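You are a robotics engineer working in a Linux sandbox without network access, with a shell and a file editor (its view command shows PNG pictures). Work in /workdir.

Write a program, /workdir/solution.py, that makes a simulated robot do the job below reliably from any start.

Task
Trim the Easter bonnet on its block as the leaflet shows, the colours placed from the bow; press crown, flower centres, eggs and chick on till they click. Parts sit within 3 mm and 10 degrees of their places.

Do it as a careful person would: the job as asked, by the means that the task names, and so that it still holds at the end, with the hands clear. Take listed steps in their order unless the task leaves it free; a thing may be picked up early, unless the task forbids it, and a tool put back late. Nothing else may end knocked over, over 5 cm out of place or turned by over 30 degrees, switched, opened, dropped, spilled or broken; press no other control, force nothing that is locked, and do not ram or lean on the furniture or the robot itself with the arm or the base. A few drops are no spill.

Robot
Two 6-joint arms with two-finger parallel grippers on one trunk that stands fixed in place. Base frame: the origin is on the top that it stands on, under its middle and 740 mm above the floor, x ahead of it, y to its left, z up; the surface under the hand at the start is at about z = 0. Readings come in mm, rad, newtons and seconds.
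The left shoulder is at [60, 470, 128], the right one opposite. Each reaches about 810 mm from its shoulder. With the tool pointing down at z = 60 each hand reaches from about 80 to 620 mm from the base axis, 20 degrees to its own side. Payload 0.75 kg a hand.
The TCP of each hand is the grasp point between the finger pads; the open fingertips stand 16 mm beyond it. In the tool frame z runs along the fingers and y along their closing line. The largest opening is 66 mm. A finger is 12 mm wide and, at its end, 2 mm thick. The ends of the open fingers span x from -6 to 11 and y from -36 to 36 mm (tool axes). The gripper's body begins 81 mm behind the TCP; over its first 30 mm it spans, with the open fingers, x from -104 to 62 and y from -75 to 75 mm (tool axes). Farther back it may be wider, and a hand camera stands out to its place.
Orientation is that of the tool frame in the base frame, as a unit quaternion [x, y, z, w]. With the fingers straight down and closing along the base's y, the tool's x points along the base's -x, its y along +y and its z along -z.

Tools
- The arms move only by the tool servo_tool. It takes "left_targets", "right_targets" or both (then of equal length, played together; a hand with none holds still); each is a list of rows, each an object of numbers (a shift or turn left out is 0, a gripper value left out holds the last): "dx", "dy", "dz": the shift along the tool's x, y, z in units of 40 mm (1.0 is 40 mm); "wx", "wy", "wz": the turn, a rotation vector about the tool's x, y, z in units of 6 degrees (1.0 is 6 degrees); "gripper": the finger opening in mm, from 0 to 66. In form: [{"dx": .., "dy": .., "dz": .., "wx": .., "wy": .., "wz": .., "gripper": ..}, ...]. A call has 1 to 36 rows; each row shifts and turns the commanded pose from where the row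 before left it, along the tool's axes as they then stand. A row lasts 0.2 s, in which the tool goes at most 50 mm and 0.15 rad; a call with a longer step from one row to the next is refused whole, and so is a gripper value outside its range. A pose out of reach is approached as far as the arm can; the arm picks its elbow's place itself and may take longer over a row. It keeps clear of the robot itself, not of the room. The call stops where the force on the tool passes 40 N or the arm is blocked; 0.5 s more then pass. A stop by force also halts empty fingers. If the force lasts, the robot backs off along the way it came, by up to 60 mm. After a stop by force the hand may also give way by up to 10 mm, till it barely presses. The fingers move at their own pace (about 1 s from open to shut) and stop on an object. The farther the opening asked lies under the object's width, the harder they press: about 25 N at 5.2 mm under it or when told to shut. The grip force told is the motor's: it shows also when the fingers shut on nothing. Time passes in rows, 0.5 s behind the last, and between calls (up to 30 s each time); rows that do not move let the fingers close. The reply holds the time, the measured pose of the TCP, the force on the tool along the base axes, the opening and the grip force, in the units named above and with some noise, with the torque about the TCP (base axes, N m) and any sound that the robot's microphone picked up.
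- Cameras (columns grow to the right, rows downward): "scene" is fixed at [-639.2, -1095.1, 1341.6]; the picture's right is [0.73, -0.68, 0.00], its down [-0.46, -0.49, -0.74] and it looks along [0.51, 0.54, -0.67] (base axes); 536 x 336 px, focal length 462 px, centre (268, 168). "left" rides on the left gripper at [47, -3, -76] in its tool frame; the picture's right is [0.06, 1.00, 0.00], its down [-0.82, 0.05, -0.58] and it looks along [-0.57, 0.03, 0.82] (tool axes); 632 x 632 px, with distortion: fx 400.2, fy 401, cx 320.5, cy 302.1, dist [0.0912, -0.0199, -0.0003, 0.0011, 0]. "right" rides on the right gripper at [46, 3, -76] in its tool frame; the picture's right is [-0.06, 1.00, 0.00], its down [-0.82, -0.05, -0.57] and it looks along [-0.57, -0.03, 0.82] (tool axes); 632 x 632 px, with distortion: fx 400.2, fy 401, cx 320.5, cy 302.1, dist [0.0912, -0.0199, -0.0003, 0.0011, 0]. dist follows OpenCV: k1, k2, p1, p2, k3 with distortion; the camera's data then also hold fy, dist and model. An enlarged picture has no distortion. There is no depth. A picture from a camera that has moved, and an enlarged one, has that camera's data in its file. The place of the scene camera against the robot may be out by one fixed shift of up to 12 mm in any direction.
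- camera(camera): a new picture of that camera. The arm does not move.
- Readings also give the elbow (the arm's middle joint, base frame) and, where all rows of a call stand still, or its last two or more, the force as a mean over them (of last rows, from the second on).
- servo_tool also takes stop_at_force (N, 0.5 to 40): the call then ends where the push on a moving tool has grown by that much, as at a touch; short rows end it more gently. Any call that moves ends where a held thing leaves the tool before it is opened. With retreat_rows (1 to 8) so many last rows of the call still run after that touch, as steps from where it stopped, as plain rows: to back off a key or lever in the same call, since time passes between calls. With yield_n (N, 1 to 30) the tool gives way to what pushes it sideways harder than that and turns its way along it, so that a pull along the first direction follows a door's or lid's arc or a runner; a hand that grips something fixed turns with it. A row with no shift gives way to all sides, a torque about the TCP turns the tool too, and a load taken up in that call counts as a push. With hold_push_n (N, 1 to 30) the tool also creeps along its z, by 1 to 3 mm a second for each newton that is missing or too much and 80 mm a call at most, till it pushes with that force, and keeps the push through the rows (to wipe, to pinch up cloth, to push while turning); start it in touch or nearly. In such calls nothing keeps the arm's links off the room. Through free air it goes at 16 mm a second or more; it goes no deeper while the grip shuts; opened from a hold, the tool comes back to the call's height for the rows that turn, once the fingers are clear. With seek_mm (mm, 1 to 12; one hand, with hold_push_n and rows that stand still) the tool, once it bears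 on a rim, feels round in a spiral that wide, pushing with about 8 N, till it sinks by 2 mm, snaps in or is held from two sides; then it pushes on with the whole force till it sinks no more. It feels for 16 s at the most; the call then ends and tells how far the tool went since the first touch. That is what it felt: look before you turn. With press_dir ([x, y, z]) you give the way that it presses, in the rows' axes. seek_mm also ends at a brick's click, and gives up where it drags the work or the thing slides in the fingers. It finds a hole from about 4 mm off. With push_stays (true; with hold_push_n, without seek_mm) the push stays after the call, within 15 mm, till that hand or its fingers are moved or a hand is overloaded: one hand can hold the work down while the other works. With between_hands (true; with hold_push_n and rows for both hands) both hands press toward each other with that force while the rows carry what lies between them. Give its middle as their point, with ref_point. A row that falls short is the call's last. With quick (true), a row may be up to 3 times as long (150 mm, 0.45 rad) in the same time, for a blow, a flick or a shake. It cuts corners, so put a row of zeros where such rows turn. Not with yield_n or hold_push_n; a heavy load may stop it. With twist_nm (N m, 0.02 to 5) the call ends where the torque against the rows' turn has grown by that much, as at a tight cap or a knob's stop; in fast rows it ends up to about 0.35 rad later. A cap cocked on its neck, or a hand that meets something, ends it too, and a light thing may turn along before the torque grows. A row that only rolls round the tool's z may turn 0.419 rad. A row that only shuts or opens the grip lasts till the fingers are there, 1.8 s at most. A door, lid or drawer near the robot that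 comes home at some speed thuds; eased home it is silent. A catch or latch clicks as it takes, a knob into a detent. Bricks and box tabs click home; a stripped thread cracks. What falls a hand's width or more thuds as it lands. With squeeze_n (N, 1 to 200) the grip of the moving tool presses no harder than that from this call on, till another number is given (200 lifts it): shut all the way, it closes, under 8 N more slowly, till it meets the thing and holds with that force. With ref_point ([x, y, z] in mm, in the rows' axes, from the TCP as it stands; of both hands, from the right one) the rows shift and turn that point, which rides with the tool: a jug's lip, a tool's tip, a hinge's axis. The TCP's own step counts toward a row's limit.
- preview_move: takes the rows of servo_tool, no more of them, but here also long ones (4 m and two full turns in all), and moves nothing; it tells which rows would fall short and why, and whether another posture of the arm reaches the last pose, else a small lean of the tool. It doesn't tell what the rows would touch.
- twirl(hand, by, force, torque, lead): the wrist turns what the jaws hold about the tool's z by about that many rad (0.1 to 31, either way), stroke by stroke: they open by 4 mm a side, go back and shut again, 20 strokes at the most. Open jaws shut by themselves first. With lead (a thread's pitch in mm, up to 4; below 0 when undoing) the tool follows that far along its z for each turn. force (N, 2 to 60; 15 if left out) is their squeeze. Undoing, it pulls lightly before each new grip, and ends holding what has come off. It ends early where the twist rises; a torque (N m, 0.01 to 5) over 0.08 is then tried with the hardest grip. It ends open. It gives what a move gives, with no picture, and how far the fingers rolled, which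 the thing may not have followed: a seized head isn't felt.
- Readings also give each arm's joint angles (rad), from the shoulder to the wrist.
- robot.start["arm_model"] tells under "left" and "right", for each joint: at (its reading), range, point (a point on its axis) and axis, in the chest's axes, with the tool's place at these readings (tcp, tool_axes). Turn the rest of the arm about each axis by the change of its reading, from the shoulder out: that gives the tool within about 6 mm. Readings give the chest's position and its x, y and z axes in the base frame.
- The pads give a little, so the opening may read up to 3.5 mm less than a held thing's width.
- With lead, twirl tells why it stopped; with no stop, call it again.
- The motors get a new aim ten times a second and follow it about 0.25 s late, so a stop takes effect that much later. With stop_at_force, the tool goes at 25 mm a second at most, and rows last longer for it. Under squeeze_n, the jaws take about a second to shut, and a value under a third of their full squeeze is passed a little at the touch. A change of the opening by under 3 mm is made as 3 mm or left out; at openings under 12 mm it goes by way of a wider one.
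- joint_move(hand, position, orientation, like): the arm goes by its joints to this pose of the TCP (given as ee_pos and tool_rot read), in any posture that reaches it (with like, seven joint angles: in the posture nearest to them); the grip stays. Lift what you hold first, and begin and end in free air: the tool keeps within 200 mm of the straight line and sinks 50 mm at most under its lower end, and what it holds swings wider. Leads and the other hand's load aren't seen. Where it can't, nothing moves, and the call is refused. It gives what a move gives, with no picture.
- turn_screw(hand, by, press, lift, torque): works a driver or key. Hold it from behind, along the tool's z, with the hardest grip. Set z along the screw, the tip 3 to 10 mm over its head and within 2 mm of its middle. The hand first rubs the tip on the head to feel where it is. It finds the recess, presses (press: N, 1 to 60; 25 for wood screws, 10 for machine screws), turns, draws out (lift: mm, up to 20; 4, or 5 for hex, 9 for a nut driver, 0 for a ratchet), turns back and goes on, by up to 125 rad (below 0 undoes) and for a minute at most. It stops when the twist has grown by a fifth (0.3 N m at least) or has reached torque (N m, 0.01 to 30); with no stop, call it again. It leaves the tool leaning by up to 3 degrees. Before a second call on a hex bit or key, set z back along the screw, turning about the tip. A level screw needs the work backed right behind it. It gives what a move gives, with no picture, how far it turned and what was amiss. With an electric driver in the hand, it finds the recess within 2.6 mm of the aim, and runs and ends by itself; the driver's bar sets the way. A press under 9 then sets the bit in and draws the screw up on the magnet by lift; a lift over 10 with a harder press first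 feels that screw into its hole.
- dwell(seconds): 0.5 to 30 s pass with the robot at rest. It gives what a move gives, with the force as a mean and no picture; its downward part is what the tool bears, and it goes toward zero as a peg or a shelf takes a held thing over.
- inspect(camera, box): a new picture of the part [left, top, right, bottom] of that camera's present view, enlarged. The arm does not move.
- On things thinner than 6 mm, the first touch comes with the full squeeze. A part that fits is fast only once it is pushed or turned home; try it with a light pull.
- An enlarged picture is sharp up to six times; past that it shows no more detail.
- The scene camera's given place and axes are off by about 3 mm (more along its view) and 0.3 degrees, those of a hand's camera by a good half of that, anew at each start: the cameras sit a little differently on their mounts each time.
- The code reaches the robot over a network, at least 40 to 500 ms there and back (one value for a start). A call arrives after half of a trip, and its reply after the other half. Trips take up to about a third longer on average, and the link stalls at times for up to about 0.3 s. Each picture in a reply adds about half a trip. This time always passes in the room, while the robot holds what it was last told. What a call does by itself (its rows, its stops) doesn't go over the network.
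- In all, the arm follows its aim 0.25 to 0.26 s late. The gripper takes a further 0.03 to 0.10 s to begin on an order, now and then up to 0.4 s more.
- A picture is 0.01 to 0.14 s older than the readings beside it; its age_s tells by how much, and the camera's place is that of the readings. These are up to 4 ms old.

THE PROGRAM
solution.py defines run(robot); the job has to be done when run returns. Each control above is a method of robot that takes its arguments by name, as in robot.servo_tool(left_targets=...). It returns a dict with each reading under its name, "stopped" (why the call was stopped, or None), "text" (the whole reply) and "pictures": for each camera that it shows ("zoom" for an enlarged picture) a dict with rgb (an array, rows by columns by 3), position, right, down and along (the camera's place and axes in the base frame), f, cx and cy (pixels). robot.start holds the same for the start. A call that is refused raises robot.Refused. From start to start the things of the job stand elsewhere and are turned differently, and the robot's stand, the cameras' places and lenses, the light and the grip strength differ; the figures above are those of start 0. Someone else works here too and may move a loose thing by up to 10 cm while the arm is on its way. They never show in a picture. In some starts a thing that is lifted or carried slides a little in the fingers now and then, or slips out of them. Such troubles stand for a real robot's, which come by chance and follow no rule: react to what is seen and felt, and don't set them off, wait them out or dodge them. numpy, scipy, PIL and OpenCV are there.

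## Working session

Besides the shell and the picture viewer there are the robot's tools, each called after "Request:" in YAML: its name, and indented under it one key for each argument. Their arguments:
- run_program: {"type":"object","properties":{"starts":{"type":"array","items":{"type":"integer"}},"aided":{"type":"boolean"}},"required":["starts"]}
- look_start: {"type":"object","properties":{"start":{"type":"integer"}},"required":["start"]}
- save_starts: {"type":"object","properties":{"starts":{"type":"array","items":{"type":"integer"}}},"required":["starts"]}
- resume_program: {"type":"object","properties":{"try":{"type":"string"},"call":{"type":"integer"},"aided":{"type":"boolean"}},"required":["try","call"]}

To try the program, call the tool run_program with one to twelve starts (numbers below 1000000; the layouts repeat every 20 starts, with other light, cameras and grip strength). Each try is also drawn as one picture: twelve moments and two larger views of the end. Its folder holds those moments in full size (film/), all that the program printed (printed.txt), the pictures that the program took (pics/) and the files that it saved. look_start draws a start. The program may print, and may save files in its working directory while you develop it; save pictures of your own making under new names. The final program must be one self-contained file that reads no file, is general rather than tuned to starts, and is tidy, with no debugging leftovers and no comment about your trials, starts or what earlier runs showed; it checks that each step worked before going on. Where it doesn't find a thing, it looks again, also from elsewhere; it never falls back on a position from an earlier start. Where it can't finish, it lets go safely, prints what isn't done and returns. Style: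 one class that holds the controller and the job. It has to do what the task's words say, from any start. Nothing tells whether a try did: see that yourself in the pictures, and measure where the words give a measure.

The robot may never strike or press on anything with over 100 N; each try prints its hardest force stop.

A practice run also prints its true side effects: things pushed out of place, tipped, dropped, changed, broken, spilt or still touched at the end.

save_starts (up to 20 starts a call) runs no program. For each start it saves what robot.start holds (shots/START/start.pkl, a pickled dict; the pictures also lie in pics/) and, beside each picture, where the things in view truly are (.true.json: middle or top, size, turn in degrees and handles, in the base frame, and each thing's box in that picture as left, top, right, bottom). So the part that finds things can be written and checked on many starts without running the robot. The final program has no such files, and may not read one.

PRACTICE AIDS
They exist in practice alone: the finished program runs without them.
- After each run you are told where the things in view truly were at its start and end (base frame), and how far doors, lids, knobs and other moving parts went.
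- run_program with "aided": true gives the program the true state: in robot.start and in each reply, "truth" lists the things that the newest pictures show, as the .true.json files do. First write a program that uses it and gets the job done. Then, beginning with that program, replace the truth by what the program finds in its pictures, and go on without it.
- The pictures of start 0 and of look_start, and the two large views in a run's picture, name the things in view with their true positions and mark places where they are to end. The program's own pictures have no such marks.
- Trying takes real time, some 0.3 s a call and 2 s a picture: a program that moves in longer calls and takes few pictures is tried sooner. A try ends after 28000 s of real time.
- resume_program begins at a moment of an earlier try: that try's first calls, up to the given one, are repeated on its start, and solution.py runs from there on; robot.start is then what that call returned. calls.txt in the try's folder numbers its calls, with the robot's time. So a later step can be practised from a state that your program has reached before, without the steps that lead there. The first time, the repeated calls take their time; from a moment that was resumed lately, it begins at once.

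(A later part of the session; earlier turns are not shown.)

```bash
cd /workdir && cat src/35_detect.py src/40_space.py src/45_grips.py
```

```text
# ---------------------------------------------------------------- finding things

COUNT = {("block", "wood"): 1, ("brim", "straw"): 1, ("crown", "straw"): 1, ("band", "lilac"): 1, ("nest", "brown"): 1,
         ("leaf", "green"): 3, ("large", "pink"): 1, ("large", "lilac"): 1, ("large", "purple"): 1,
         ("small", "purple"): 1, ("small", "white"): 1, ("small", "pink"): 1, ("centre", "gold"): 3,
         ("chick", "gold"): 1, ("egg", "blue"): 1, ("egg", "orange"): 1, ("egg", "lime"): 1}
ROLLING = ("egg", "centre", "chick")
WORK_AREA = (np.array([150., 100.]), 800.)
LOST, ROUGH, SURE = range(3)    # how well a thing's pose is known


def part(sort, frame, known):
    """A thing of the job; step is the leaflet's step that it has been put in place for."""
    return SimpleNamespace(sort=sort, kind=sort[0], frame=frame, known=known, step=None)


def middle(kind, frame):
    return frame[..., :3, 3] + frame[..., :3, 2] * SHAPES[kind].height / 2


def standing(place, yaw):
    return pose(place, spin(2, yaw))


def levels(kind, frame):
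    """Heights of the points all over the part."""
    return carry(frame, np.vstack(SHAPES[kind].solids[None]))[..., 2]


def rested(kind, place, yaw, tip, twist=0.):
    """The part twisted, tipped toward the heading yaw, and set down with its middle over the place."""
    rot = spin(2, yaw) @ spin(1, tip) @ spin(2, twist)
    frame = pose(place - rot[..., 2] * SHAPES[kind].height / 2, rot)
    return shifted(frame, UP * (place[2] - levels(kind, frame).min(-1))[..., None])


def stances(kind, place, tumbled):
    """The ways in which the part may rest at that place: as it is laid out, or after a fall."""
    period = SHAPES[kind].period if kind != "brim" else 0
    twists = np.arange(6) * period / 6 if period else np.zeros(1)
    frames = [*standing(place, twists), *(rested(kind, place, np.arange(16) * np.pi / 8, np.pi / 2) if kind in ROLLING else [])]
    if tumbled and kind != "block":
        frames += [] if kind == "brim" else [*rested(kind, place, twists, np.pi)]
        for tip in (12, 24) if kind == "brim" else (25, 50, 75, 100, 130, 155):
            frames += [*rested(kind, place, np.arange(12)[:, None] * np.pi / 6, tip * DEG, twists[::3]).reshape(-1, 4, 4)]
    return frames


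def silhouette(view, form, frame):
    mask = np.zeros(view.label.shape, np.uint8)
    for solid in form.solids[None]:
        hull = cv2.convexHull(np.float32(np.clip(project(view, carry(frame, solid)), -4000, 4000)))
        cv2.fillConvexPoly(mask, np.int32(hull * 16), 1, shift=4)
    return mask


def hide(view, form, frame, margin=2):
    """Mark what this shape covers in the picture as not to be seen."""
    if (frame[:3, 3] - view.frame[:3, 3]) @ view.frame[:3, 2] > form.radius / 2:
        view.label[cv2.dilate(silhouette(view, form, frame), np.ones((2 * margin + 1,) * 2)) > 0] = LABEL["dark"]


def toward_bow(view, frame):
    """The brim's pose, turned to where the picture shows its red bow; None if it doesn't."""
    arcs = np.stack([circle(radius, 5, 360) for radius in range(80, 90, 2)])
    red = np.mean(labels_at(view, project(view, carry(frame, arcs))) == LABEL["red"], 0)
    windows = np.array([np.roll(red, -k) for k in range(-9, 10)])
    best = windows.sum(0).argmax()
    if windows[:, best].sum() > 4:
        return frame @ pose(rot=spin(2, (best + np.average(range(-9, 10), weights=windows[:, best])) * DEG))


def toward_beak(view, frame):
    """The chick upright, turned about its head to where the picture shows its beak and eyes; and how clearly it does."""
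    turned = pose(carry(frame, HEAD[None])[0], spin(2, np.arange(360) * DEG)) @ pose(-HEAD)
    head, beak, eyes = (np.log(colours_at(view, project(view, carry(turned, points))) + 8)
                        for points in (HEAD[None] + UP * 8, BEAK, EYES))
    red = beak - np.median(head, 0)
    front = np.sum(turned[:, :3, 0] * unit(view.frame[:3, 3] - carry(frame, HEAD[None])), 1)
    score = np.mean(red[..., 0] - red[..., 1], 1) + 0.2 * np.mean(np.median(head[..., 0]) - eyes[..., 0], 1)
    score = np.mean([np.roll(score, k) for k in range(-3, 4)], 0) * np.clip(1 + 3 * front, 0, 1)
    return turned[score.argmax()], score.max()


def belied(view, frame):
    """Whether the end of a flower centre that faces the camera has a bore where none belongs, or none where one does."""
    along = unit(view.frame[:3, 3] - frame[:3, 3]) @ frame[:3, 2]
    z = SHAPES["centre"].height * (along > 0)
    rings = carry(frame, np.array([circle(1.2, z, 12), circle(4.3, z, 12)]))
    inner, outer = np.median(colours_at(view, project(view, rings))[..., 0], 1)
    return abs(along) > 0.4 and (inner < 0.75 * outer) == (along > 0)


def brim_turn(views, frame):
    """How far the brim is turned from that pose, by where the pictures show its bow and its pins."""
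    turns, score = np.arange(-60, 61) * DEG / 3, 0
    pins = [lathe([(1.2, z) for z in range(4, 18, 3)], 4, pin[:12, :2].mean(0)) for pin in SHAPES["brim"].solids["darker"]]
    bow = np.array([[83.2 + x, y, 6] for x in (-2, 0, 2) for y in range(-9, 10, 2)])
    for view in views:
        for points, colour in ((np.vstack(pins[::2]), "brown"), (np.vstack(pins[1::2]), "green"), (bow, "red")):
            labels = labels_at(view, project(view, carry(frame @ pose(rot=spin(2, turns)), points)))
            score = score + np.sum(is_colour(labels, colour) + 0.3 * (labels == LABEL["dark"]), 1)
    return turns[np.argmax(np.convolve(score, [1, 2, 3, 2, 1], "same") - 100 * np.abs(turns))]


def judge(views, sort, found, form=None):
    """Add how much of the fitted part shows, has its colour, and has bare table around it; and one figure for all that."""
    form, labels, within, around = form or SHAPES[sort[0]], [], [], []
    for view in views:
        points, normals = outline(view, form.solids[None], found.frame)
        pixels = project(view, carry(found.frame, points))
        labels.append(view.label[silhouette(view, form, found.frame) > 0])
        within.append(labels_at(view, pixels - 3 * normals))
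        around.append(labels_at(view, pixels + 4 * normals))
    labels, within, around = map(np.concatenate, (labels, within, around))
    found.sort, found.view = sort, views[0]
    found.shown = np.sum(within != LABEL["dark"]) / (len(within) + 1)
    found.filled = is_colour(labels, sort[1], True).sum() / (np.sum(labels != LABEL["dark"]) + 1)
    found.bare = np.sum(around == LABEL["table"]) / (np.sum(around != LABEL["dark"]) + 1)
    found.quality = found.share * found.filled
    return found


def slack_of(kind, frame, tumbled=False):
    """How far the pose of a resting part is free to differ from the one assumed."""
    if tumbled and kind != "block":
        return np.r_[20, 20, 12, [0.15 if tilt(frame) > 0.1 or kind != "brim" else 0.03] * 2, 0.3]
    return np.r_[20, 20, 6 if kind in ROLLING else 1, [0.15 if tilt(frame) > 0.1 else 0.01] * 2, 0.3]


def examine(views, sort, place, around, doubt=0., tumbled=False):
    """The best fit of this sort of part within about around mm of the place. Doubt (0 to 1) is that in the camera's pose."""
    (kind, colour), form = sort, SHAPES[sort[0]]
    scores, frames = map(np.array, zip(*(search(view, form, colour, stances(kind, place, tumbled), around) for view in views)))
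    places, misses = meeting(views, middle(kind, frames))
    scores, frames = scores.mean(0) - 0.02 * misses, shifted(frames[0], places - middle(kind, frames[0]))
    best = None
    for k in np.argsort(-scores)[:5 * len(views) if tumbled else 3 if kind in ROLLING else 1]:
        if scores[k] < max(0.4 if tumbled else 0.45, scores.max() - 0.12):
            break
        slack = slack_of(kind, frames[k], tumbled) + doubt * np.array([0, 0, 30, 0.08, 0.08, 0])
        size = form.radius * views[0].focal[0] / norm(frames[k, :3, 3] - views[0].frame[:3, 3])
        coarse = [size * 0.3 * doubt + 8, size * 0.15 * doubt + 8] if doubt > 0.5 else [max(4, size / 6)] * tumbled
        found = fit(views, form, colour, frames[k], slack, [*coarse, max(4, size / 8), 4, 2.5, 2])
        if kind == "brim" and (frame := toward_bow(views[0], found.frame)) is not None:
            found = fit(views, form, colour, frame, slack, (5, 3, 2, 2))
        judge(views, sort, found)
        found.quality += 0.5 * (scores[k] - scores.max())
        found.quality -= 0.15 * sum(belied(view, found.frame) for view in views if kind == "centre" and len(views) > 1)
        if best is None or found.quality > best.quality:
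            best = found
    return best


def spot(view, sorts, doubt=0., tumbled=False, bonnet=None):
    """All parts of these sorts that the picture shows on the table, or on the bonnet if its place is given."""
    results, bare = [], cv2.integral(np.uint8(view.label == LABEL["table"]))
    for colour in dict.fromkeys(sort[1] for sort in sorts):
        mask = np.uint8(view.label == LABEL[colour] if colour == "lime" else is_colour(view.label, colour))
        for _ in range(3):
            mask = cv2.morphologyEx(cv2.morphologyEx(mask, cv2.MORPH_CLOSE, np.ones((3, 3))), cv2.MORPH_OPEN, np.ones((3, 3)))
            count, blobs, stats, centres = cv2.connectedComponentsWithStats(mask)
            for k in range(1, count):
                left, top = np.maximum(stats[k, :2] - stats[k, 2:4].max(), 0)
                right, bottom = np.minimum(stats[k, :2] + stats[k, 2:4] + stats[k, 2:4].max(), view.size)
                on_table = bare[bottom, right] - bare[top, right] - bare[bottom, left] + bare[top, left] > stats[k, 4] / 2
                fits = []
                for sort, level in ((sort, level) for sort in sorts for level in (0, BLOCK_TOP + 6)):
                    form = SHAPES[sort[0]]
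                    place = at_height(view, centres[k], level + min(form.radius, form.height / 2))
                    if sort[1] != colour or stats[k, 4] <= 30 or place is None or norm(place[:2] - WORK_AREA[0]) > WORK_AREA[1]:
                        continue
                    if not (bonnet is not None and norm((place - bonnet)[:2]) < 100 if level else on_table):
                        continue
                    distance = norm(place - view.frame[:3, 3])
                    fill = stats[k, 4] * (distance / view.focal[0]) ** 2 / (np.pi * form.radius ** 2)
                    if distance < 650 and view.frame[2, 3] > 0.45 * distance and 0.2 < fill < 5:
                        fits.append(examine([view], sort, np.r_[place[:2], level], form.radius * 1.2, doubt, tumbled))
                best = max(filter(None, fits), key=lambda found: found.quality, default=None)
                if best and best.quality > 0.35 and best.shown > 0.3:
                    results.append(best)
                    mask[cv2.dilate(silhouette(view, SHAPES[best.sort[0]], best.frame), np.ones((5, 5))) > 0] = 0
                else:
                    mask[blobs == k] = 0
    return results


def coloured(view, sort, frame, block=None):
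    """The share of the part's silhouette that has its colour; None if less than half of it shows past the block."""
    points = np.vstack(SHAPES[sort[0]].solids[None])[::7]
    points = carry(frame, points if sort[0] == "band" else points * 0.75 + np.array([0, 0, points[:, 2].mean()]) * 0.25)
    labels, sights = labels_at(view, project(view, points)), points - view.frame[:3, 3]
    clear = (labels != LABEL["dark"]) & (sights @ view.frame[:3, 2] > 20)
    if block is not None:
        clear &= norm((points + sights * (BLOCK_TOP - points[:, 2:]) / sights[:, 2:] - block.frame[:3, 3])[:, :2]) > 80
    return np.mean(is_colour(labels[clear], sort[1], True)) if clear.mean() > 0.5 else None


def apart(one, other):
    return norm(middle(one.sort[0], one.frame) - middle(other.sort[0], other.frame))


def clash(one, other):
    """Whether these two can't both be where they seem to be."""
    sizes = sorted(SHAPES[found.sort[0]].radius for found in (one, other))
    nested = (one.sort[0] in ROLLING) != (other.sort[0] in ROLLING) and one.sort[1] != other.sort[1]
    return apart(one, other) < 0.7 * sum(sizes) and not nested


def gather(sightings, views):
    """Merge what several pictures show into things, and keep the best attested ones."""
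    groups, candidates, things = [], [], []
    for found in sorted(sightings, key=lambda found: -found.quality * found.points ** 0.3):
        alike = [group for group in groups if group[0].sort == found.sort and clash(group[0], found)]
        alike[0].append(found) if alike else groups.append([found])
    block = max((group for group in groups if group[0].sort[0] == "block"), key=len, default=[None])[0]
    for group in groups:
        (kind, colour), shown = group[0].sort, [found.view for found in group[:5]]
        trials = [fit(shown, SHAPES[kind], colour, found.frame, slack_of(kind, found.frame), (5, 3, 2))
                  for found in group[:3 if kind in ROLLING else 1]]
        best = max(trials, key=lambda trial: trial.share)
        shares = [coloured(view, (kind, colour), best.frame, None if kind == "block" else block) for view in views]
        shares = [share for share in shares if share is not None]
        if shares and np.median(shares) > 0.5:
            score = np.mean(shares) * np.sqrt(len(group)) * np.mean([found.quality for found in group[:3]]) * best.share
            candidates.append((score, part((kind, colour), best.frame, ROUGH if kind in ROLLING else SURE)))
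    for score, thing in sorted(candidates, key=lambda pair: -pair[0]):
        wanted = sum(other.sort == thing.sort for other in things) < COUNT[thing.sort]
        if wanted and score > 0.2 and not any(clash(thing, other) for other in things):
            things.append(thing)
    for sort, count in COUNT.items():
        things += [part(sort, pose([300, 0, 0]), LOST) for _ in range(count - sum(thing.sort == sort for thing in things))]
    return things


# ---------------------------------------------------------------- calibration
# An arm's errors: six joint offsets, the sag of three joints, and nudges of its stand and of its hand.

ERROR_SPREAD = np.r_[0.02, 0.02, 0.02, 0.05, 0.04, 0.06, 0.002, 0.002, 0.01, [6.] * 3, [0.008] * 3, 0.3, 0.3, 0.5, [0.004] * 3]


def gravity(hand, q):
    """Roughly the torque of the arm's weight on each joint, in N m."""
    tool, axes, points = links(hand, q)
    masses = [(7.8, 3, points[..., 1, :] * 0.35 + points[..., 2, :] * 0.65),
              (7.4, 3, points[..., 2, :] * 0.45 + points[..., 3, :] * 0.55),
              (8.8, 5, points[..., 3, :] + 80 * tool[..., :3, 2])]
    torque = np.zeros(q.shape)
    for (weight, _, centre), last in zip(masses, (2, 3, 5)):
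        moment = np.cross(centre[..., None, :] - points, [0, 0, -weight / 1000])
        torque[..., :last] += np.sum(moment * axes, -1)[..., :last]
    return torque


def joint_error(hand, q, errors):
    return errors[:6] + gravity(hand, q) * [0, errors[6], errors[7], errors[8], errors[8], 0]


def stand(hand, errors):
    return nudged(pose(SHOULDER[hand]), errors[9:15]) @ pose(-SHOULDER[hand])
< truncated lines 261-289 >
...se len(marks))
        marks += [] if near else [found]
    index = np.array(index)
    local = np.array([inv(found.view.frame) @ found.frame for found in sightings])
    q = np.array([found.view.q for found in sightings])
    left = np.array([found.view.hand == "left" for found in sightings])
    period = np.array([np.pi / 3 * (SHAPES[found.sort[0]].period == np.pi / 3) for found in sightings])
    roots = []
    for found, turns in zip(sightings, period):
        floor = np.diag(np.square([0.25, 0.25, 0.25, 0.002, 0.002, 0.005 if turns else 10.]))
        axes = np.kron(np.eye(2), found.view.frame[:3, :3])
        firm = axes.T @ found.information @ inv(np.eye(6) + floor @ found.information) @ axes
        values, vectors = np.linalg.eigh((firm + firm.T) / 2)
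        roots.append(np.sqrt(np.maximum(values, 0))[:, None] * vectors.T)
    roots, size = np.array(roots), len(ERROR_SPREAD)

    def residuals(x):
        cameras = np.zeros_like(local)
        for hand, mine, own in zip(HANDS, (left, ~left), x[:2 * size].reshape(2, -1) * ERROR_SPREAD):
            cameras[mine] = true_tool(hand, q[mine], own) @ mounts[hand]
        frames, mark = cameras @ local, x[2 * size:].reshape(-1, 3)[index]
        off = np.c_[frames[:, :2, 3] - mark[:, :2], frames[:, 2, 3], -frames[:, 1, 2], frames[:, 0, 2],
                    wrap(heading(frames[:, :3, 0]) - mark[:, 2] / 50, np.pi / 3) * (period > 0)]
        return (roots @ (off.reshape(-1, 2, 3) @ cameras[:, :3, :3]).reshape(-1, 6, 1))[..., 0]

    x = np.r_[np.concatenate([errors[hand] / ERROR_SPREAD for hand in HANDS]),
              np.ravel([[*mark.frame[:2, 3], 50 * heading(mark.frame[:3, 0])] for mark in marks])]
    prior = np.r_[np.ones(2 * size), np.zeros(3 * len(marks))]
    for width in (100, 30, 10, 5, 3, 3, 3, 3):
        now = residuals(x)
        weight = 1 / np.sqrt(1 + np.sum(now ** 2, 1, keepdims=True) / width ** 2)
        slope = np.array([((residuals(x + step) - now) * weight).ravel() for step in np.eye(len(x)) * 1e-4]) * 1e4
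        x = x - np.linalg.solve(slope @ slope.T + np.diag(prior + 1e-4), slope @ (now * weight).ravel() + prior * x)
    return dict(zip(HANDS, x[:2 * size].reshape(2, -1) * ERROR_SPREAD)), norm(residuals(x))


# ---------------------------------------------------------------- room to move

CELL, CORNER, CELLS = 2.5, np.array([-300., -900.]), (420, 760)
GRID = CORNER + CELL * np.stack(np.meshgrid(*map(np.arange, CELLS), indexing="ij"), -1)
TIERS = np.array([0, 5, 10, 17, 26, 40, 54, 68, 85, 105, 130, 170, 220, 290, 380, 600])
CLUTTER_HEIGHT, SLAT_HEIGHT, FOOT_HEIGHT, RACK_HEIGHT, RACK_PIN_HEIGHT = 68., 40., 32., 10., 17.


def paint(heights, points, height, combine=np.maximum):
    """Raise (or lower) the map to that height within the convex hull of the points."""
    hull = cv2.convexHull(np.float32((points[:, 1::-1] - CORNER[::-1]) / CELL))
    mask = cv2.fillConvexPoly(np.zeros(CELLS, np.uint8), np.int32(hull * 16), 1, shift=4) > 0
    heights[mask] = combine(heights[mask], height)


def smooth(mask, *passes):
    for operation, size in passes:
        mask = cv2.morphologyEx(np.uint8(mask), operation, np.ones(size))
    return mask > 0


def count_colours(views, things):
    """For each cell, in how many pictures it is bare, brown, anything but bare, behind a part, or wood a little higher up."""
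    ground, counts = np.dstack([GRID, np.zeros(CELLS)]), np.zeros((6, *CELLS), np.uint8)
    for view in views:
        sight = ground - view.frame[:3, 3]
        steep = (sight @ view.frame[:3, 2] > 0.6 * norm(sight)) & (view.frame[2, 3] > 0.35 * norm(sight))
        pixels, masked = project(view, ground[steep]), altered(view)
        for thing in things:
            hide(masked, SHAPES[thing.kind], thing.frame, 5)
        plain, labels = labels_at(view, pixels), labels_at(masked, pixels)
        above = labels_at(masked, project(view, ground[steep] + UP * SLAT_HEIGHT / 2))
        counts[:, steep] += [plain == LABEL["table"], labels == LABEL["brown"], ~np.isin(labels, [LABEL["table"], LABEL["dark"]]),
                             labels != plain, above == LABEL["wood"], above != LABEL["dark"]]
    return counts


def chart_room(views, things):
    """Height map of all that isn't a part of the job, by where the pictures show bare table; and the y of the left wall."""
    bare, brown, other, shaded, wood, seen = count_colours(views, things)
    free = smooth((bare > 0.1 * other) | (shaded > 0) & (other == 0), (cv2.MORPH_OPEN, (2, 2)), (cv2.MORPH_CLOSE, (2, 2)))
    slats = smooth((wood > 0.6 * seen) & (wood > 1), (cv2.MORPH_OPEN, (2, 2)), (cv2.MORPH_DILATE, (5, 5)))
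    heights = np.where(free, slats * SLAT_HEIGHT, CLUTTER_HEIGHT)
    strips = smooth((brown > 0.5 * other) & ~free, (cv2.MORPH_OPEN, (4, 4)), (cv2.MORPH_CLOSE, (1, 25)))
    count, blobs = cv2.connectedComponents(np.uint8(strips))
    for k in range(1, count):
        centre, sides, angle = cv2.minAreaRect(np.float32(GRID[blobs == k]))
        if 200 < max(sides) < 330 and 25 < min(sides) < 60 and centre[0] > 350:
            rack = standing([*centre, 0], angle * DEG + np.pi / 2 * (sides[1] > sides[0]))
            corners = np.array([[x, y, 0] for x in (-1, 1) for y in (-1, 1)])
            paint(heights, carry(rack, corners * [310 - max(sides) / 2, 28, 0]), RACK_HEIGHT, np.minimum)
            paint(heights, carry(rack, corners * [149, 19, 0]), RACK_HEIGHT)
            for along in np.arange(-2.5, 3) * 51.6:
                paint(heights, carry(rack, circle(1.5, 0, 8, (along, 0))), RACK_PIN_HEIGHT)
    wall = smooth((heights >= CLUTTER_HEIGHT) & (GRID[..., 0] > 480), (cv2.MORPH_OPEN, (17, 5)))
    foot = np.min(np.where(wall, GRID[..., 0], 750), 0, keepdims=True)
    beyond = GRID[..., 0] - cv2.morphologyEx(foot, cv2.MORPH_OPEN, np.ones((1, 17)))
    heights = np.where(beyond > -12, np.maximum(heights * (beyond < -5), 1.75 * (beyond + 16)), heights)
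    left_wall = GRID[smooth(free, (cv2.MORPH_OPEN, (9, 9)))][:, 1].max()
    heights[GRID[..., 1] > left_wall] = 900
    for shoulder in SHOULDER.values():
        paint(heights, circle(135, 0, at=shoulder), FOOT_HEIGHT, np.minimum)
        paint(heights, circle(62, 0, at=shoulder), 170)
    paint(heights, circle(45, 0), 54)
    paint(heights, circle(22, 0), 900)
    return heights, left_wall


def distance_field(heights):
    """For each tier and cell, how far the nearest thing on the map is; below zero inside of one."""
    field = np.full((len(TIERS), *CELLS), 250, np.float32)
    for k, tier in enumerate(TIERS):
        solid = np.uint8(heights >= max(tier, 1))
        outside, inside = (cv2.distanceTransform(mask, cv2.DIST_L2, 5) for mask in (1 - solid, solid))
        level = np.maximum(CELL * (outside - inside - 0.5 + solid), np.where(solid, tier - heights, 0))
        for j in range(k, len(TIERS)):
            field[j] = np.minimum(field[j], np.hypot(np.maximum(level, 0), TIERS[j] - tier) if j > k else level)
    return field


def posts_of(thing):
    """Upright cylinders (x, y, radius, top, foot) that hold the thing between them and reach down through the table."""
    form = SHAPES[thing.kind]
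    if tilt(thing.frame) > 0.5:
        spine = carry(thing.frame, np.outer([0.3, 0.5, 0.7], UP * form.height))
        return np.array([(x, y, form.radius, levels(thing.kind, thing.frame).max(), -np.inf) for x, y, _ in spine])
    if thing.kind == "brim":
        rows = [(0, 0, 95, SHEET), (0, 0, 23.5, 17.4), (83, 0, 10, 7)]
        rows += [(*solid[-12:, :2].mean(0), 2.5, solid[-1, 2]) for solid in form.solids["darker"]]
    else:
        rows = {"block": [(0, 0, 78, BLOCK_TOP), (0, 0, 21, 67)], "crown": [(0, 0, 27.5, CROWN_TOP), (0, 0, 2.5, CROWN_PIN_TOP)]
                }.get(thing.kind, [(0, 0, form.radius, form.height)])
    rows = np.array(rows, float)
    tops = carry(thing.frame, rows[:, [0, 1, 3]])
    return np.c_[tops[:, :2], rows[:, 2], tops[:, 2] + rows[:, 2] * np.sin(tilt(thing.frame)), np.full(len(rows), -np.inf)]


def cell_of(points):
    return tuple(np.moveaxis(np.clip(np.rint((points[..., :2] - CORNER) / CELL).astype(int), 0, np.array(CELLS) - 1), -1, 0))


def hand_balls(opening):
    """Balls (x, y, z, radius) in the tool frame that cover the hand, with more to spare the farther back they are."""
    balls = [(0, 0, -130, 50), (0, 0, -200, 55), (-102, 0, -102, 9), (-80, 0, -119, 26)]
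    for side in (-1, 1):
        for back in (0, 5, 11, 19, 30, 44):
            section = finger_section(back) + [0, opening / 2, 0]
            points = [*section[1::2], section[1::2].mean(0), *(section[::2] if back < 10 else [])]
            balls += [(x, side * y, z, 0.08 * back) for x, y, z in points]
        balls += [(x, side * (opening / 2 + 20), -52, 18) for x in (-16, 18)]
        balls += [(0, side * 55, -92, 32), (0, side * 18, -92, 32)]
        balls += [(x, side * 10, z, 8) for x, z in ((42, -74), (60, -74), (60, -90))]
        balls += [(x, side * 28, z, 9) for x, z in ((-60, -102), (-81, -102), (-102, -102), (-102, -136))]
    return np.array(balls)


def clearance(room, points, radii=0.):
    """How far sets of balls stay off the things on the map and the posts."""
    row, column = cell_of(points)
    level = np.interp(points[..., 2], TIERS[:-1], np.arange(len(TIERS) - 1))
    below, above = (room.field[level.astype(int) + k, row, column] for k in (0, 1))
    free = below + (above - below) * (level % 1)
    low, high = points.reshape(-1, 3).min(0) - 60, points.reshape(-1, 3).max(0) + 60
    for x, y, radius, top, foot in room.posts:
        if low[0] - radius < x < high[0] + radius and low[1] - radius < y < high[1] + radius and top > low[2]:
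            out = np.hypot(points[..., 0] - x, points[..., 1] - y) - radius
            up = np.maximum(points[..., 2] - top, foot - points[..., 2])
            free = np.minimum(free, np.where((out > 0) & (up > 0), np.hypot(out, up), np.maximum(out, up)))
    return np.min(free - radii, -1)


def leeway_in(room, tools, balls):
    """How far the balls on a tool at these poses stay off all things and the table, which fingertips may come near."""
    if len(tools) > 1000:
        return np.concatenate([leeway_in(room, tools[k:k + 1000], balls) for k in range(0, len(tools), 1000)])
    points = carry(tools, balls[:, :3])
    return np.minimum(clearance(room, points, balls[:, 3]), np.min(points[..., 2] - balls[:, 3] + 5 * (balls[:, 3] < 3), -1))


# ---------------------------------------------------------------- grips and paths

# Height on the upright part where the pads meet it, how far the fingertips reach past that, and its width there.
GRIPS = {"brim": (11, 6, 47), "crown": (18, 6, 55), "band": (7, 4.5, 62), "nest": (7.5, 4.5, 45), "leaf": (10, 6, 60),
         "large": (13, 4, 51), "small": (16, 3.8, 33), "egg": (13.6, 6, 25.4), "centre": (17, 5, 16), "chick": (15, 5.5, 28)}
SOFT = {"leaf": 55, "egg": 23, "chick": 24}    # felt parts squash, holes and all: they are pinched just to this width
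CUPS = ("leaf", "large", "small")
LYING = {"egg": 100 * DEG, "centre": 86 * DEG, "chick": 97 * DEG}    # how far they tilt when they lie on the table
LEANS = np.array([0, 12, -12, 23, -23, 34, -34, 41, -41, 46, -46, 51, -51, 56, -56]) * DEG
MAX_LEAN, SEAT_LEAN, HOVER, WIDEST = 57 * DEG, 25 * DEG, 50., 66.


def grips(kind, frame):
    """Poses of the TCP from which the fingers can take the part, and how wide it is between them."""
    (height, depth, width), axis = GRIPS[kind], frame[:3, 2]
    if kind in CUPS or abs(axis[2]) > 0.8:
        count = 6 if kind in CUPS else 4 if kind == "chick" else 24
        ways = [(*frame[:3, :3] @ way, height, depth, width) for way in circle(1, 0, count)]
    else:
        level, length = np.cross(UP, axis) / norm(axis[:2]), SHAPES[kind].height
        ways = [(*level * side, min(height, 13.6), 4, width) for side in (-1, 1)]
        ways += [(*axis * side, length / 2, 4, length) for side in (-1, 1) if kind in ("egg", "centre")]
    leans = LEANS if kind in ROLLING or tilt(frame) > 0.3 else LEANS[:5]
    ways, lean = np.repeat(ways, len(leans), 0), np.tile(leans, len(ways))
    across, (height, depth, width) = ways[:, :3], ways[:, 3:].T
    rot = spin(2, heading(across) - np.pi / 2) @ spin(0, np.arcsin(np.clip(across[:, 2], -1, 1))) @ downward(0, lean)
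    tips = frame[:3, 3] + axis * height[:, None] + rot[..., 2] * depth[:, None]
    tips[:, 2] = np.maximum(tips[:, 2], max(levels(kind, frame).min(), 0) + 1.5 + 4.8 * np.abs(np.sin(lean)))
    return pose(tips - rot @ FINGERTIP, rot), width


def rides(thing, host):
    """Whether the loose thing lies in or on that cup."""
    off = middle(thing.kind, thing.frame) - middle(host.kind, host.frame)
    return host.kind in CUPS and not thing.step and off[2] > 1 and norm(off[:2]) < SHAPES[host.kind].radius + 4


def tipped(kind, frame, tip, place, yaws):
    """The part brought to that tilt by the shortest way, turned to these headings, and set down at the place."""
    twist = heading(frame[2, :3] * [-1, 1, 1])
    return rested(kind, place, yaws, tip, twist)


def variants(kind, frame):
    """The poses in which the part is just as right as in this one."""
    period = SHAPES[kind].period if kind != "brim" and SHAPES[kind].period else np.pi / 12
    return frame @ pose(rot=spin(2, np.arange(round(2 * np.pi / period)) * period))


def most_like(frames, frame):
    return frames[np.argmin(angle_between(frames, frame))]


def astride(width, spare=8):
    return np.minimum(width + spare, WIDEST)


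def leeway(hand, q, wall):
    """How far the arm is from its joints' limits, or (at 250 mm to the rad) from the trunk and the wall on the left."""
    shoulder, way = SHOULDER[hand][:2], np.stack([np.cos(q[..., 0]), np.sin(q[..., 0])], -1)
    elbow = UPPER_ARM[2] * np.sin(q[..., 1])
    wrist = elbow + UPPER_ARM[0] * np.cos(q[..., 1]) + FOREARM * np.sin(q[..., 1] + q[..., 2])
    by_trunk = norm(shoulder + way * np.minimum(-way @ shoulder, wrist)[..., None]) - 75
    by_wall = wall - shoulder[1] - np.maximum(elbow * way[..., 1], wrist * way[..., 1]) - 50
    by_limits = np.minimum(q - JOINT_LOW, JOINT_HIGH - q).min(-1)
    return np.nan_to_num(np.minimum(by_limits, np.minimum(by_trunk, by_wall) / 250), nan=-1)


def lean_of(tools):
    return np.pi - tilt(tools)


def between(start, end, count=9):
    step = gap(end, start)
    return np.array([nudged(start, step * share) for share in np.linspace(0, 1, count)])


def strides(hand, path):
    """How long each step of a joint path is, with turns counted at 330 mm to the rad."""
    tools = links(hand, path)[0]
    return np.maximum(norm(np.diff(tools[:, :3, 3], axis=0)), 330 * angle_between(tools[1:], tools[:-1])) + 1e-6


def part_points(kind):
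    """Points all over the part, close enough together that no pin gets between them."""
    form = SHAPES[kind]
    if kind == "brim":
        return circle(form.radius, 0, 30)
    return lathe([(form.radius * 0.35, 0), (form.radius * 0.7, 0), (form.radius, form.height / 2), (0, form.height)], 10)
```

```bash
cd /workdir && cat src/50_job.py
```

```text
# ---------------------------------------------------------------- the job

# The leaflet's steps: the part, and the angle of its pin counter-clockwise from the bow (None: in the middle).
STEMS, PEGS = (80, 200, 320), (20, 140, 260)
STEPS = [(("brim", "straw"), None), (("crown", "straw"), None), (("band", "lilac"), None),
         *((("leaf", "green"), angle) for angle in STEMS),
         *((("large", colour), angle) for colour, angle in zip(("pink", "lilac", "purple"), STEMS)),
         *((("small", colour), angle) for colour, angle in zip(("purple", "white", "pink"), STEMS)),
         *((("centre", "gold"), angle) for angle in STEMS),
         *((("egg", colour), angle) for colour, angle in zip(("blue", "orange", "lime"), PEGS)),
         (("nest", "brown"), None), (("chick", "gold"), None)]
# For each part: the height of its seat over the brim's underside, that of the tip it slips over, and its turn from the bow.
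SEATS = {"brim": (0, 27.5, 0), "crown": (DECK, 27.5, 0), "band": (DECK, DECK + CROWN_TOP, 0),
         "leaf": (3.3, STEM_TOP, 30), "large": (6.4, STEM_TOP, 0), "small": (9.3, STEM_TOP, 30),
         "centre": (11.7, STEM_TOP, 0), "egg": (DECK, PEG_TOP, 0),
         "nest": (38.3, DECK + CROWN_PIN_TOP, 0), "chick": (41, DECK + CROWN_PIN_TOP, 0)}
# The parts that click home: the point where fingertips can press them, and how far apart the fingers are for that.
CLICKING = {"crown": (UP * CROWN_TOP, 28), "centre": (UP * 24, 0), "egg": (UP * 33.9, 0), "chick": (HEAD + UP * 9.4, 0)}
PATIENCE = 45    # actions that one step may take
MISHAPS = (RuntimeError, ValueError, cv2.error)
BRIM_SLACK = [5, 5, 1, 0.006, 0.006, 0.1]
# Places to look from: bearing and distance from the shoulder, height, and the tool's lean, roll and sideways lean.
HOME = (10, 300, 300, 0, 0, 0)
LOOKOUTS = [(10, 300, 310, -8, 0, 0), (35, 290, 310, -8, 0, 0), (60, 300, 300, -10, 30, 10), (85, 330, 290, -5, -30, -10),
            (85, 460, 230, 0, 60, 0), (65, 480, 220, 0, -70, 20), (50, 420, 260, -5, -110, 0), (45, 380, 250, -10, 70, -25),
            (20, 350, 280, -5, 120, 0), (10, 330, 300, 0, 90, 0), (10, 400, 260, -5, 60, 0), (40, 460, 260, 25, 0, 0)]
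RUN_IN = 11.
ROW_UNITS = np.repeat([40, 6 * DEG], 3)
SAG = np.array([0, -2.65, -2.5, -12, -12, 0]) / 1000     # how far each joint's aim has to lead it for each N m of weight,
STICK = np.array([4.8, 2.5, 7.2, 1.8, 1.8, 4]) / 1000       # how far to overcome its friction,
DRAG = np.array([0, 1.3, 0, 0, 0, 0]) / 1000            # and how much that grows with the weight


def lookout(hand, bearing, distance, height, lean, roll, side):
    """Joint angles for a place to look from; the left arm's are mirrored."""
    bearing, roll, side = np.array([bearing, roll, side]) * DEG * (-1 if hand == "left" else 1)
    rot = spin(2, bearing) @ spin(0, side) @ downward(0, lean * DEG) @ spin(2, roll)
    return joints(hand, pose(SHOULDER[hand] * [1, 1, 0] + spin(2, bearing) @ [distance, 0, height], rot))


def seat_of(step, brim):
    (kind, _), angle = step
    height, _, twist = SEATS[kind]
    place = spin(2, (angle or 0) * DEG) @ [ORBIT * (angle is not None), 0, height]
    return brim @ standing(place, twist * DEG)


class Milliner:
    """Drives both arms and trims the bonnet."""

    def __init__(self, robot):
        self.robot = robot
        self.q, self.command, self.opening, self.given_mounts, self.tables = {}, {}, {}, {}, {}
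        self.errors = {hand: np.zeros(len(ERROR_SPREAD)) for hand in HANDS}
        self.things, self.failed, self.heights, self.field, self.wall = [], [], None, None, np.inf
        self.adrift = set()     # the hands whose aim isn't known exactly since a stop
        self.hand, self.held, self.clicked = "left", None, False
        self.read(robot.start)
        for hand in HANDS:
            self.given_mounts[hand] = inv(links(hand, self.q[hand])[0]) @ given_frame(robot.start["pictures"][hand])
        self.mounts = dict(self.given_mounts)

    def note(self, *words):
        pass

    def show(self, *words):
        pass

    # ------------------------------------------------------------ moving

    def listen(self, reply):
        self.clicked |= any(word in str(reply.get("heard")) for word in ("snap", "click"))

    def read(self, reply):
        self.reply = reply
        self.listen(reply)
        for hand in HANDS:
            rot = Rotation.from_quat(reply[hand + "_tool_rot"]).as_matrix()
            self.q[hand] = joints(hand, pose(reply[hand + "_ee_pos"], rot))
            self.opening[hand] = reply[hand + "_grip_width"]

    def tool(self):
        return true_tool(self.hand, self.q[self.hand], self.errors[self.hand])

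    def solve(self, tools, hand=None):
        return true_joints(hand or self.hand, tools, self.errors[hand or self.hand])

    def leeway(self, q, hand=None):
        """Below zero, these joint angles are out of reach."""
        return leeway(hand or self.hand, q, self.wall)

    def near(self, tool):
        """Joint angles for that pose, with the tool leaning outward as much as it takes to reach it."""
        axis = np.cross(tool[:3, 3] - SHOULDER[self.hand], UP)
        q = self.solve(np.array([nudged(tool, np.r_[0, 0, 0, axis / norm(axis) * lean * DEG]) for lean in range(0, 30, 3)]))
        return q[np.argmax(np.minimum(self.leeway(q), 0.04))]

    def play(self, aims, opening=None, may_stop=False, **options):
        """Send the working arm's aim through these poses, one a row. False if it was stopped, where that may be."""
        hand, ends, aims = self.hand, [self.command[self.hand], *aims], []
        for start, end in zip(ends, ends[1:]):
            step = gap(end, start)
            aims += [*between(start, end, 2 + int(max(norm(step[:3]) / 45, norm(step[3:]) / 0.14)))[1:]]
        for first in range(0, len(aims), 36):
            rows, command = [], self.command[hand]
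            for tool in aims[first:first + 36]:
                step = gap(inv(command) @ tool, pose())
                step = np.r_[step[:3].round(1), step[3:].round(3)]
                command = command @ nudged(pose(), step)
                rows.append(dict(zip(("dx", "dy", "dz", "wx", "wy", "wz"), (step / ROW_UNITS).tolist())))
            if opening is not None:
                rows[0]["gripper"] = float(np.clip(opening, 0, WIDEST))
            self.read(self.robot.servo_tool(**{hand + "_targets": rows}, **options))
            self.command[hand] = links(hand, self.q[hand])[0] if self.reply["stopped"] else command
            if self.reply["stopped"] or "out of reach" in self.reply["text"]:
                self.adrift.add(hand)
            if self.reply["stopped"] and not may_stop:
                raise RuntimeError(self.reply["stopped"])
            if self.reply["stopped"]:
                return False
        return True

    def follow(self, path, pace, opening=None, **options):
        """Move along a joint path at that many mm a row, leading the soft joints by what weight and friction take."""
        if self.leeway(path).min() < -0.1:
            raise RuntimeError("the way is out of reach")
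        walked = np.r_[0, np.cumsum(strides(self.hand, path))]
        ease = 0.3 * (walked[-1] > 2 * pace)
        count = int(np.ceil(walked[-1] / pace * (1 + ease)))
        shares = np.arange(1, count + 1) / count
        shares = shares - ease * np.sin(2 * np.pi * shares) / (2 * np.pi)
        rows = np.array([np.interp(shares * walked[-1], walked, joint) for joint in path.T]).T
        ways = np.clip(np.diff(rows, axis=0, prepend=path[:1]) * count / 0.001, -1, 1)
        rows, ways = np.vstack([rows, rows[-1], rows[-1], rows[-1]]), np.vstack([ways, ways[-1], ways[-1], np.zeros(6)])
        weight = gravity(self.hand, rows)
        return self.play(links(self.hand, rows + SAG * weight + ways * (STICK + DRAG * np.abs(weight)))[0], opening, **options)

    def glide(self, tool, pace=10., opening=None, **options):
        """Move the TCP straight to that pose."""
        return self.follow(self.solve(between(self.tool(), tool)), pace, opening, **options)

    def shift(self, steps, **options):
        """Shift the aim by these steps, one a row, without turning it; the joints then trail it steadily."""
        return self.play(shifted(self.command[self.hand], np.cumsum(steps, 0)), **options)

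    def sink(self, depth, pace=2.5, **options):
        count = int(np.ceil(abs(depth) / pace))
        return self.shift([-UP * depth / count] * count, **options)

    def lower(self, tool, beyond=0.):
        """Sink to the height of that pose or till something is in the way. How much is left to go."""
        left = self.tool()[2, 3] - tool[2, 3]
        for limit in (np.inf, 3, 3, 3):
            depth = min(left + beyond, limit)
            if depth < 0.8:
                break
            self.sink(depth)
            before, left = left, self.tool()[2, 3] - tool[2, 3]
            if before - left < 0.25 * depth:
                break
        return left

    def relax(self):
        self.glide(self.tool())

    def settle(self, tool, point=FINGERTIP, tolerance=0.5):
        """Come down to that pose from above, and again with a better aim till that point of the tool is in its place."""
        self.glide(shifted(tool, UP * RUN_IN))
        q, arm = self.q[self.hand], (tool[:3, 3] - SHOULDER[self.hand]) * [1, 1, 0]
        trail = gap(*links(self.hand, q + np.outer([1, 0], STICK * [0, 1, 1, 0, -1, 0]))[0])[:3]
        self.shift([(trail - UP * RUN_IN) / 5] * 5)
        for attempt in range(7):
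            off = (carry(tool, point[None]) - carry(self.tool(), point[None]))[0]
            if norm(off * [1, 1, 0.25]) < tolerance * (1 + attempt / 10):
                break
            swing = np.cross(UP, arm)
            swing *= STICK[0] * np.clip(swing @ off / norm(arm) / 0.4, -1, 1)
            self.shift([UP * RUN_IN + 0.8 * off + swing, 0 * UP, 0 * UP, -swing, *np.outer([0.3, 0.25, 0.2, 0.15, 0.1], -UP * RUN_IN)])
        self.note("settled", attempt, off)

    def rise(self, height, pace=8.):
        self.follow(np.array([self.near(shifted(self.tool(), UP * lift)) for lift in np.linspace(0, height, 6)]), pace)

    def set_fingers(self, opening, rows=1, **options):
        return self.play(self.command[self.hand][None].repeat(rows, 0), opening, True, **options)

    def grip(self, width=None):
        """Shut the fingers hard, or with just the force that pinches a soft part to that width."""
        for force in (1, 1.5, 2, 2.5, 3, 4, 5) if width else [200]:
            self.set_fingers(0, 6 if width else 2, squeeze_n=force)
            if width and self.opening[self.hand] <= width:
                break

    def room(self, *ignored, hollow=False):
        """All that is in the way but these things; the space under the bonnet's brim counts as free only if hollow."""
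        posts = [np.zeros((0, 5))]
        for thing in self.things:
            if thing.known != LOST and all(thing is not other for other in (*ignored, self.held)):
                posts.append(posts_of(thing))
                if hollow and thing.step and thing.kind == "brim":
                    posts[-1][0, 3:] = BLOCK_TOP + 3, BLOCK_TOP - 9
        return SimpleNamespace(field=self.field, posts=np.vstack(posts))

    def headroom(self, path, opening=0.):
        """How far the hand and what it holds stay off all things, at each of these joint angles."""
        balls = hand_balls(max(opening, self.opening[self.hand]))
        if self.held:
            points = carry(self.held.hold, part_points(self.held.kind))
            balls = np.vstack([balls, np.c_[points, np.zeros(len(points))]])
        return leeway_in(self.room(), true_tool(self.hand, path, self.errors[self.hand]), balls)

    def route(self, goal, opening):
        """The best joint path to these joint angles that clears the room: lifted and drawn in as far as it needs to be."""
        hand = self.hand
        ends = np.array([self.q[hand], goal])
        tools, best = true_tool(hand, ends, self.errors[hand]), (np.inf, None)
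        inward = (SHOULDER[hand] - tools[:, :3, 3]) * [1, 1, 0]
        for level, pull in ((level, pull) for level in (0, 60, 85, 110, 140, 180, 240) for pull in (0, 0.1, 0.25)):
            lifted = shifted(tools, np.maximum(level - tools[:, 2, 3:], 0) * UP + pull * inward)
            corners = np.vstack([ends[0], self.solve(lifted) if level or pull else ends, ends[1]])
            if np.isnan(corners).any():
                continue
            path = np.vstack([np.linspace(a, b, n, endpoint=False) for a, b, n in zip(corners, corners[1:], (8, 50, 8))] + [goal])
            free, steps = self.headroom(path, opening), strides(hand, path)
            walked = np.r_[0, np.cumsum(steps)]
            wanted = np.minimum(14, np.minimum(free[0] + 0.3 * walked, free[-1] + 0.3 * (walked[-1] - walked)))
            cost = walked[-1] + 40 * max(0, np.max(wanted - free)) ** 2
            cost += 1e7 * max(0, min(0, self.leeway(ends).min()) - 0.01 - self.leeway(path).min())
            best = min(best, (cost, path), key=lambda pair: pair[0])
        self.note("route", round(best[0]), round(strides(hand, best[1]).sum()))
        return best[1]

    def travel(self, goal, opening=None):
        """Go to these joint angles, clear of all things."""
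        if self.leeway(goal) < -0.05:
            raise RuntimeError("the place is out of reach")
        if self.hand in self.adrift:
            self.jump(self.q[self.hand] if self.leeway(self.q[self.hand]) > -0.1 else lookout(self.hand, *HOME))
        self.follow(self.route(goal, opening or 0), 20 if self.held else 26, opening)
        if norm(links(self.hand, goal)[0][:3, 3] - self.reply[self.hand + "_ee_pos"]) > 40:
            self.adrift.add(self.hand)
            raise RuntimeError("the arm didn't get there")

    def jump(self, q):
        """Let the robot itself take the arm to these joint angles, which gives it a known aim."""
        hand = self.hand
        aim = links(hand, q + SAG * gravity(hand, q))[0]
        like = np.insert(q * ([-1, 1, 1, -1, 1, -1] if hand == "left" else 1), 2, 0)
        self.read(self.robot.joint_move(hand=hand, position=aim[:3, 3].tolist(), like=like.tolist(),
                                        orientation=Rotation.from_matrix(aim[:3, :3]).as_quat().tolist()))
        self.command[hand] = aim
        self.adrift.discard(hand)

    def use(self, hand):
        """Let this hand do the work, with the other one out of its way."""
        if hand != self.hand:
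            self.travel(lookout(self.hand, *HOME))
            self.hand = hand

    # ------------------------------------------------------------ looking

    def picture(self):
        reply = self.robot.camera(camera=self.hand)
        self.listen(reply)
        return reply["pictures"][self.hand]

    def view_of(self, hand, picture):
        view = make_view(picture, self.tables[hand])
        view.hand, view.q = hand, joints(hand, view.frame @ inv(self.given_mounts[hand]))
        return view

    def place_view(self, view):
        view.tool = true_tool(view.hand, view.q, self.errors[view.hand])
        view.frame = view.tool @ self.mounts[view.hand]
        hide(view, fingers(self.opening[view.hand], (0, 20, 40, 60, 85)), view.tool)
        return view

    def look(self):
        return self.place_view(self.view_of(self.hand, self.picture()))

    def start_up(self):
        for self.hand in HANDS[::-1]:
            self.jump(lookout(self.hand, *HOME))

    def survey(self):
        """Look the table over with both hands; from that, learn the arms' errors, the things' places and the room."""
        views = []
        for self.hand in HANDS:
            pictures = []
            for place in [*LOOKOUTS, HOME]:
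                self.follow(np.linspace(self.q[self.hand], lookout(self.hand, *place), 20), 26)
                pictures += [self.picture()] if place != HOME else []
            self.tables[self.hand] = table_colour(pictures)
            own = [self.view_of(self.hand, picture) for picture in pictures]
            self.mounts[self.hand] = mount_by_fingers(own, self.mounts[self.hand], WIDEST)
            views += [self.place_view(view) for view in own]
        plain = [sort for sort in COUNT if sort[0] not in ROLLING]
        for doubt, sorts in ((1., [sort for sort in plain if sort[0] in ("block", "brim", "large", "leaf")]), (0.2, plain)):
            sightings = [found for view in views for found in spot(view, sorts, doubt)]
            sure = [found for found in sightings if found.quality > 0.6 and found.bare > 0.4 and found.shown > 0.45]
            self.errors = calibrate(sure, self.mounts, self.errors)[0]
            local = [inv(found.view.frame) @ found.frame for found in sightings]
            views = [self.place_view(view) for view in views]
            for found, frame in zip(sightings, local):
                found.frame = found.view.frame @ frame
        sightings += [found for view in views for found in spot(view, [sort for sort in COUNT if sort[0] in ROLLING])]
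        self.things = gather(sightings, views)
        self.heights, self.wall = chart_room(views, [thing for thing in self.things if thing.known != LOST])
        self.field = distance_field(self.heights)

    def the(self, kind):
        return next(thing for thing in self.things if thing.kind == kind)

    def without(self, view, things):
        """The picture with these things blotted out."""
        view = altered(view)
        for thing in things:
            hide(view, SHAPES[thing.kind], view.tool @ thing.hold if thing is self.held else thing.frame, 4)
        return view
```

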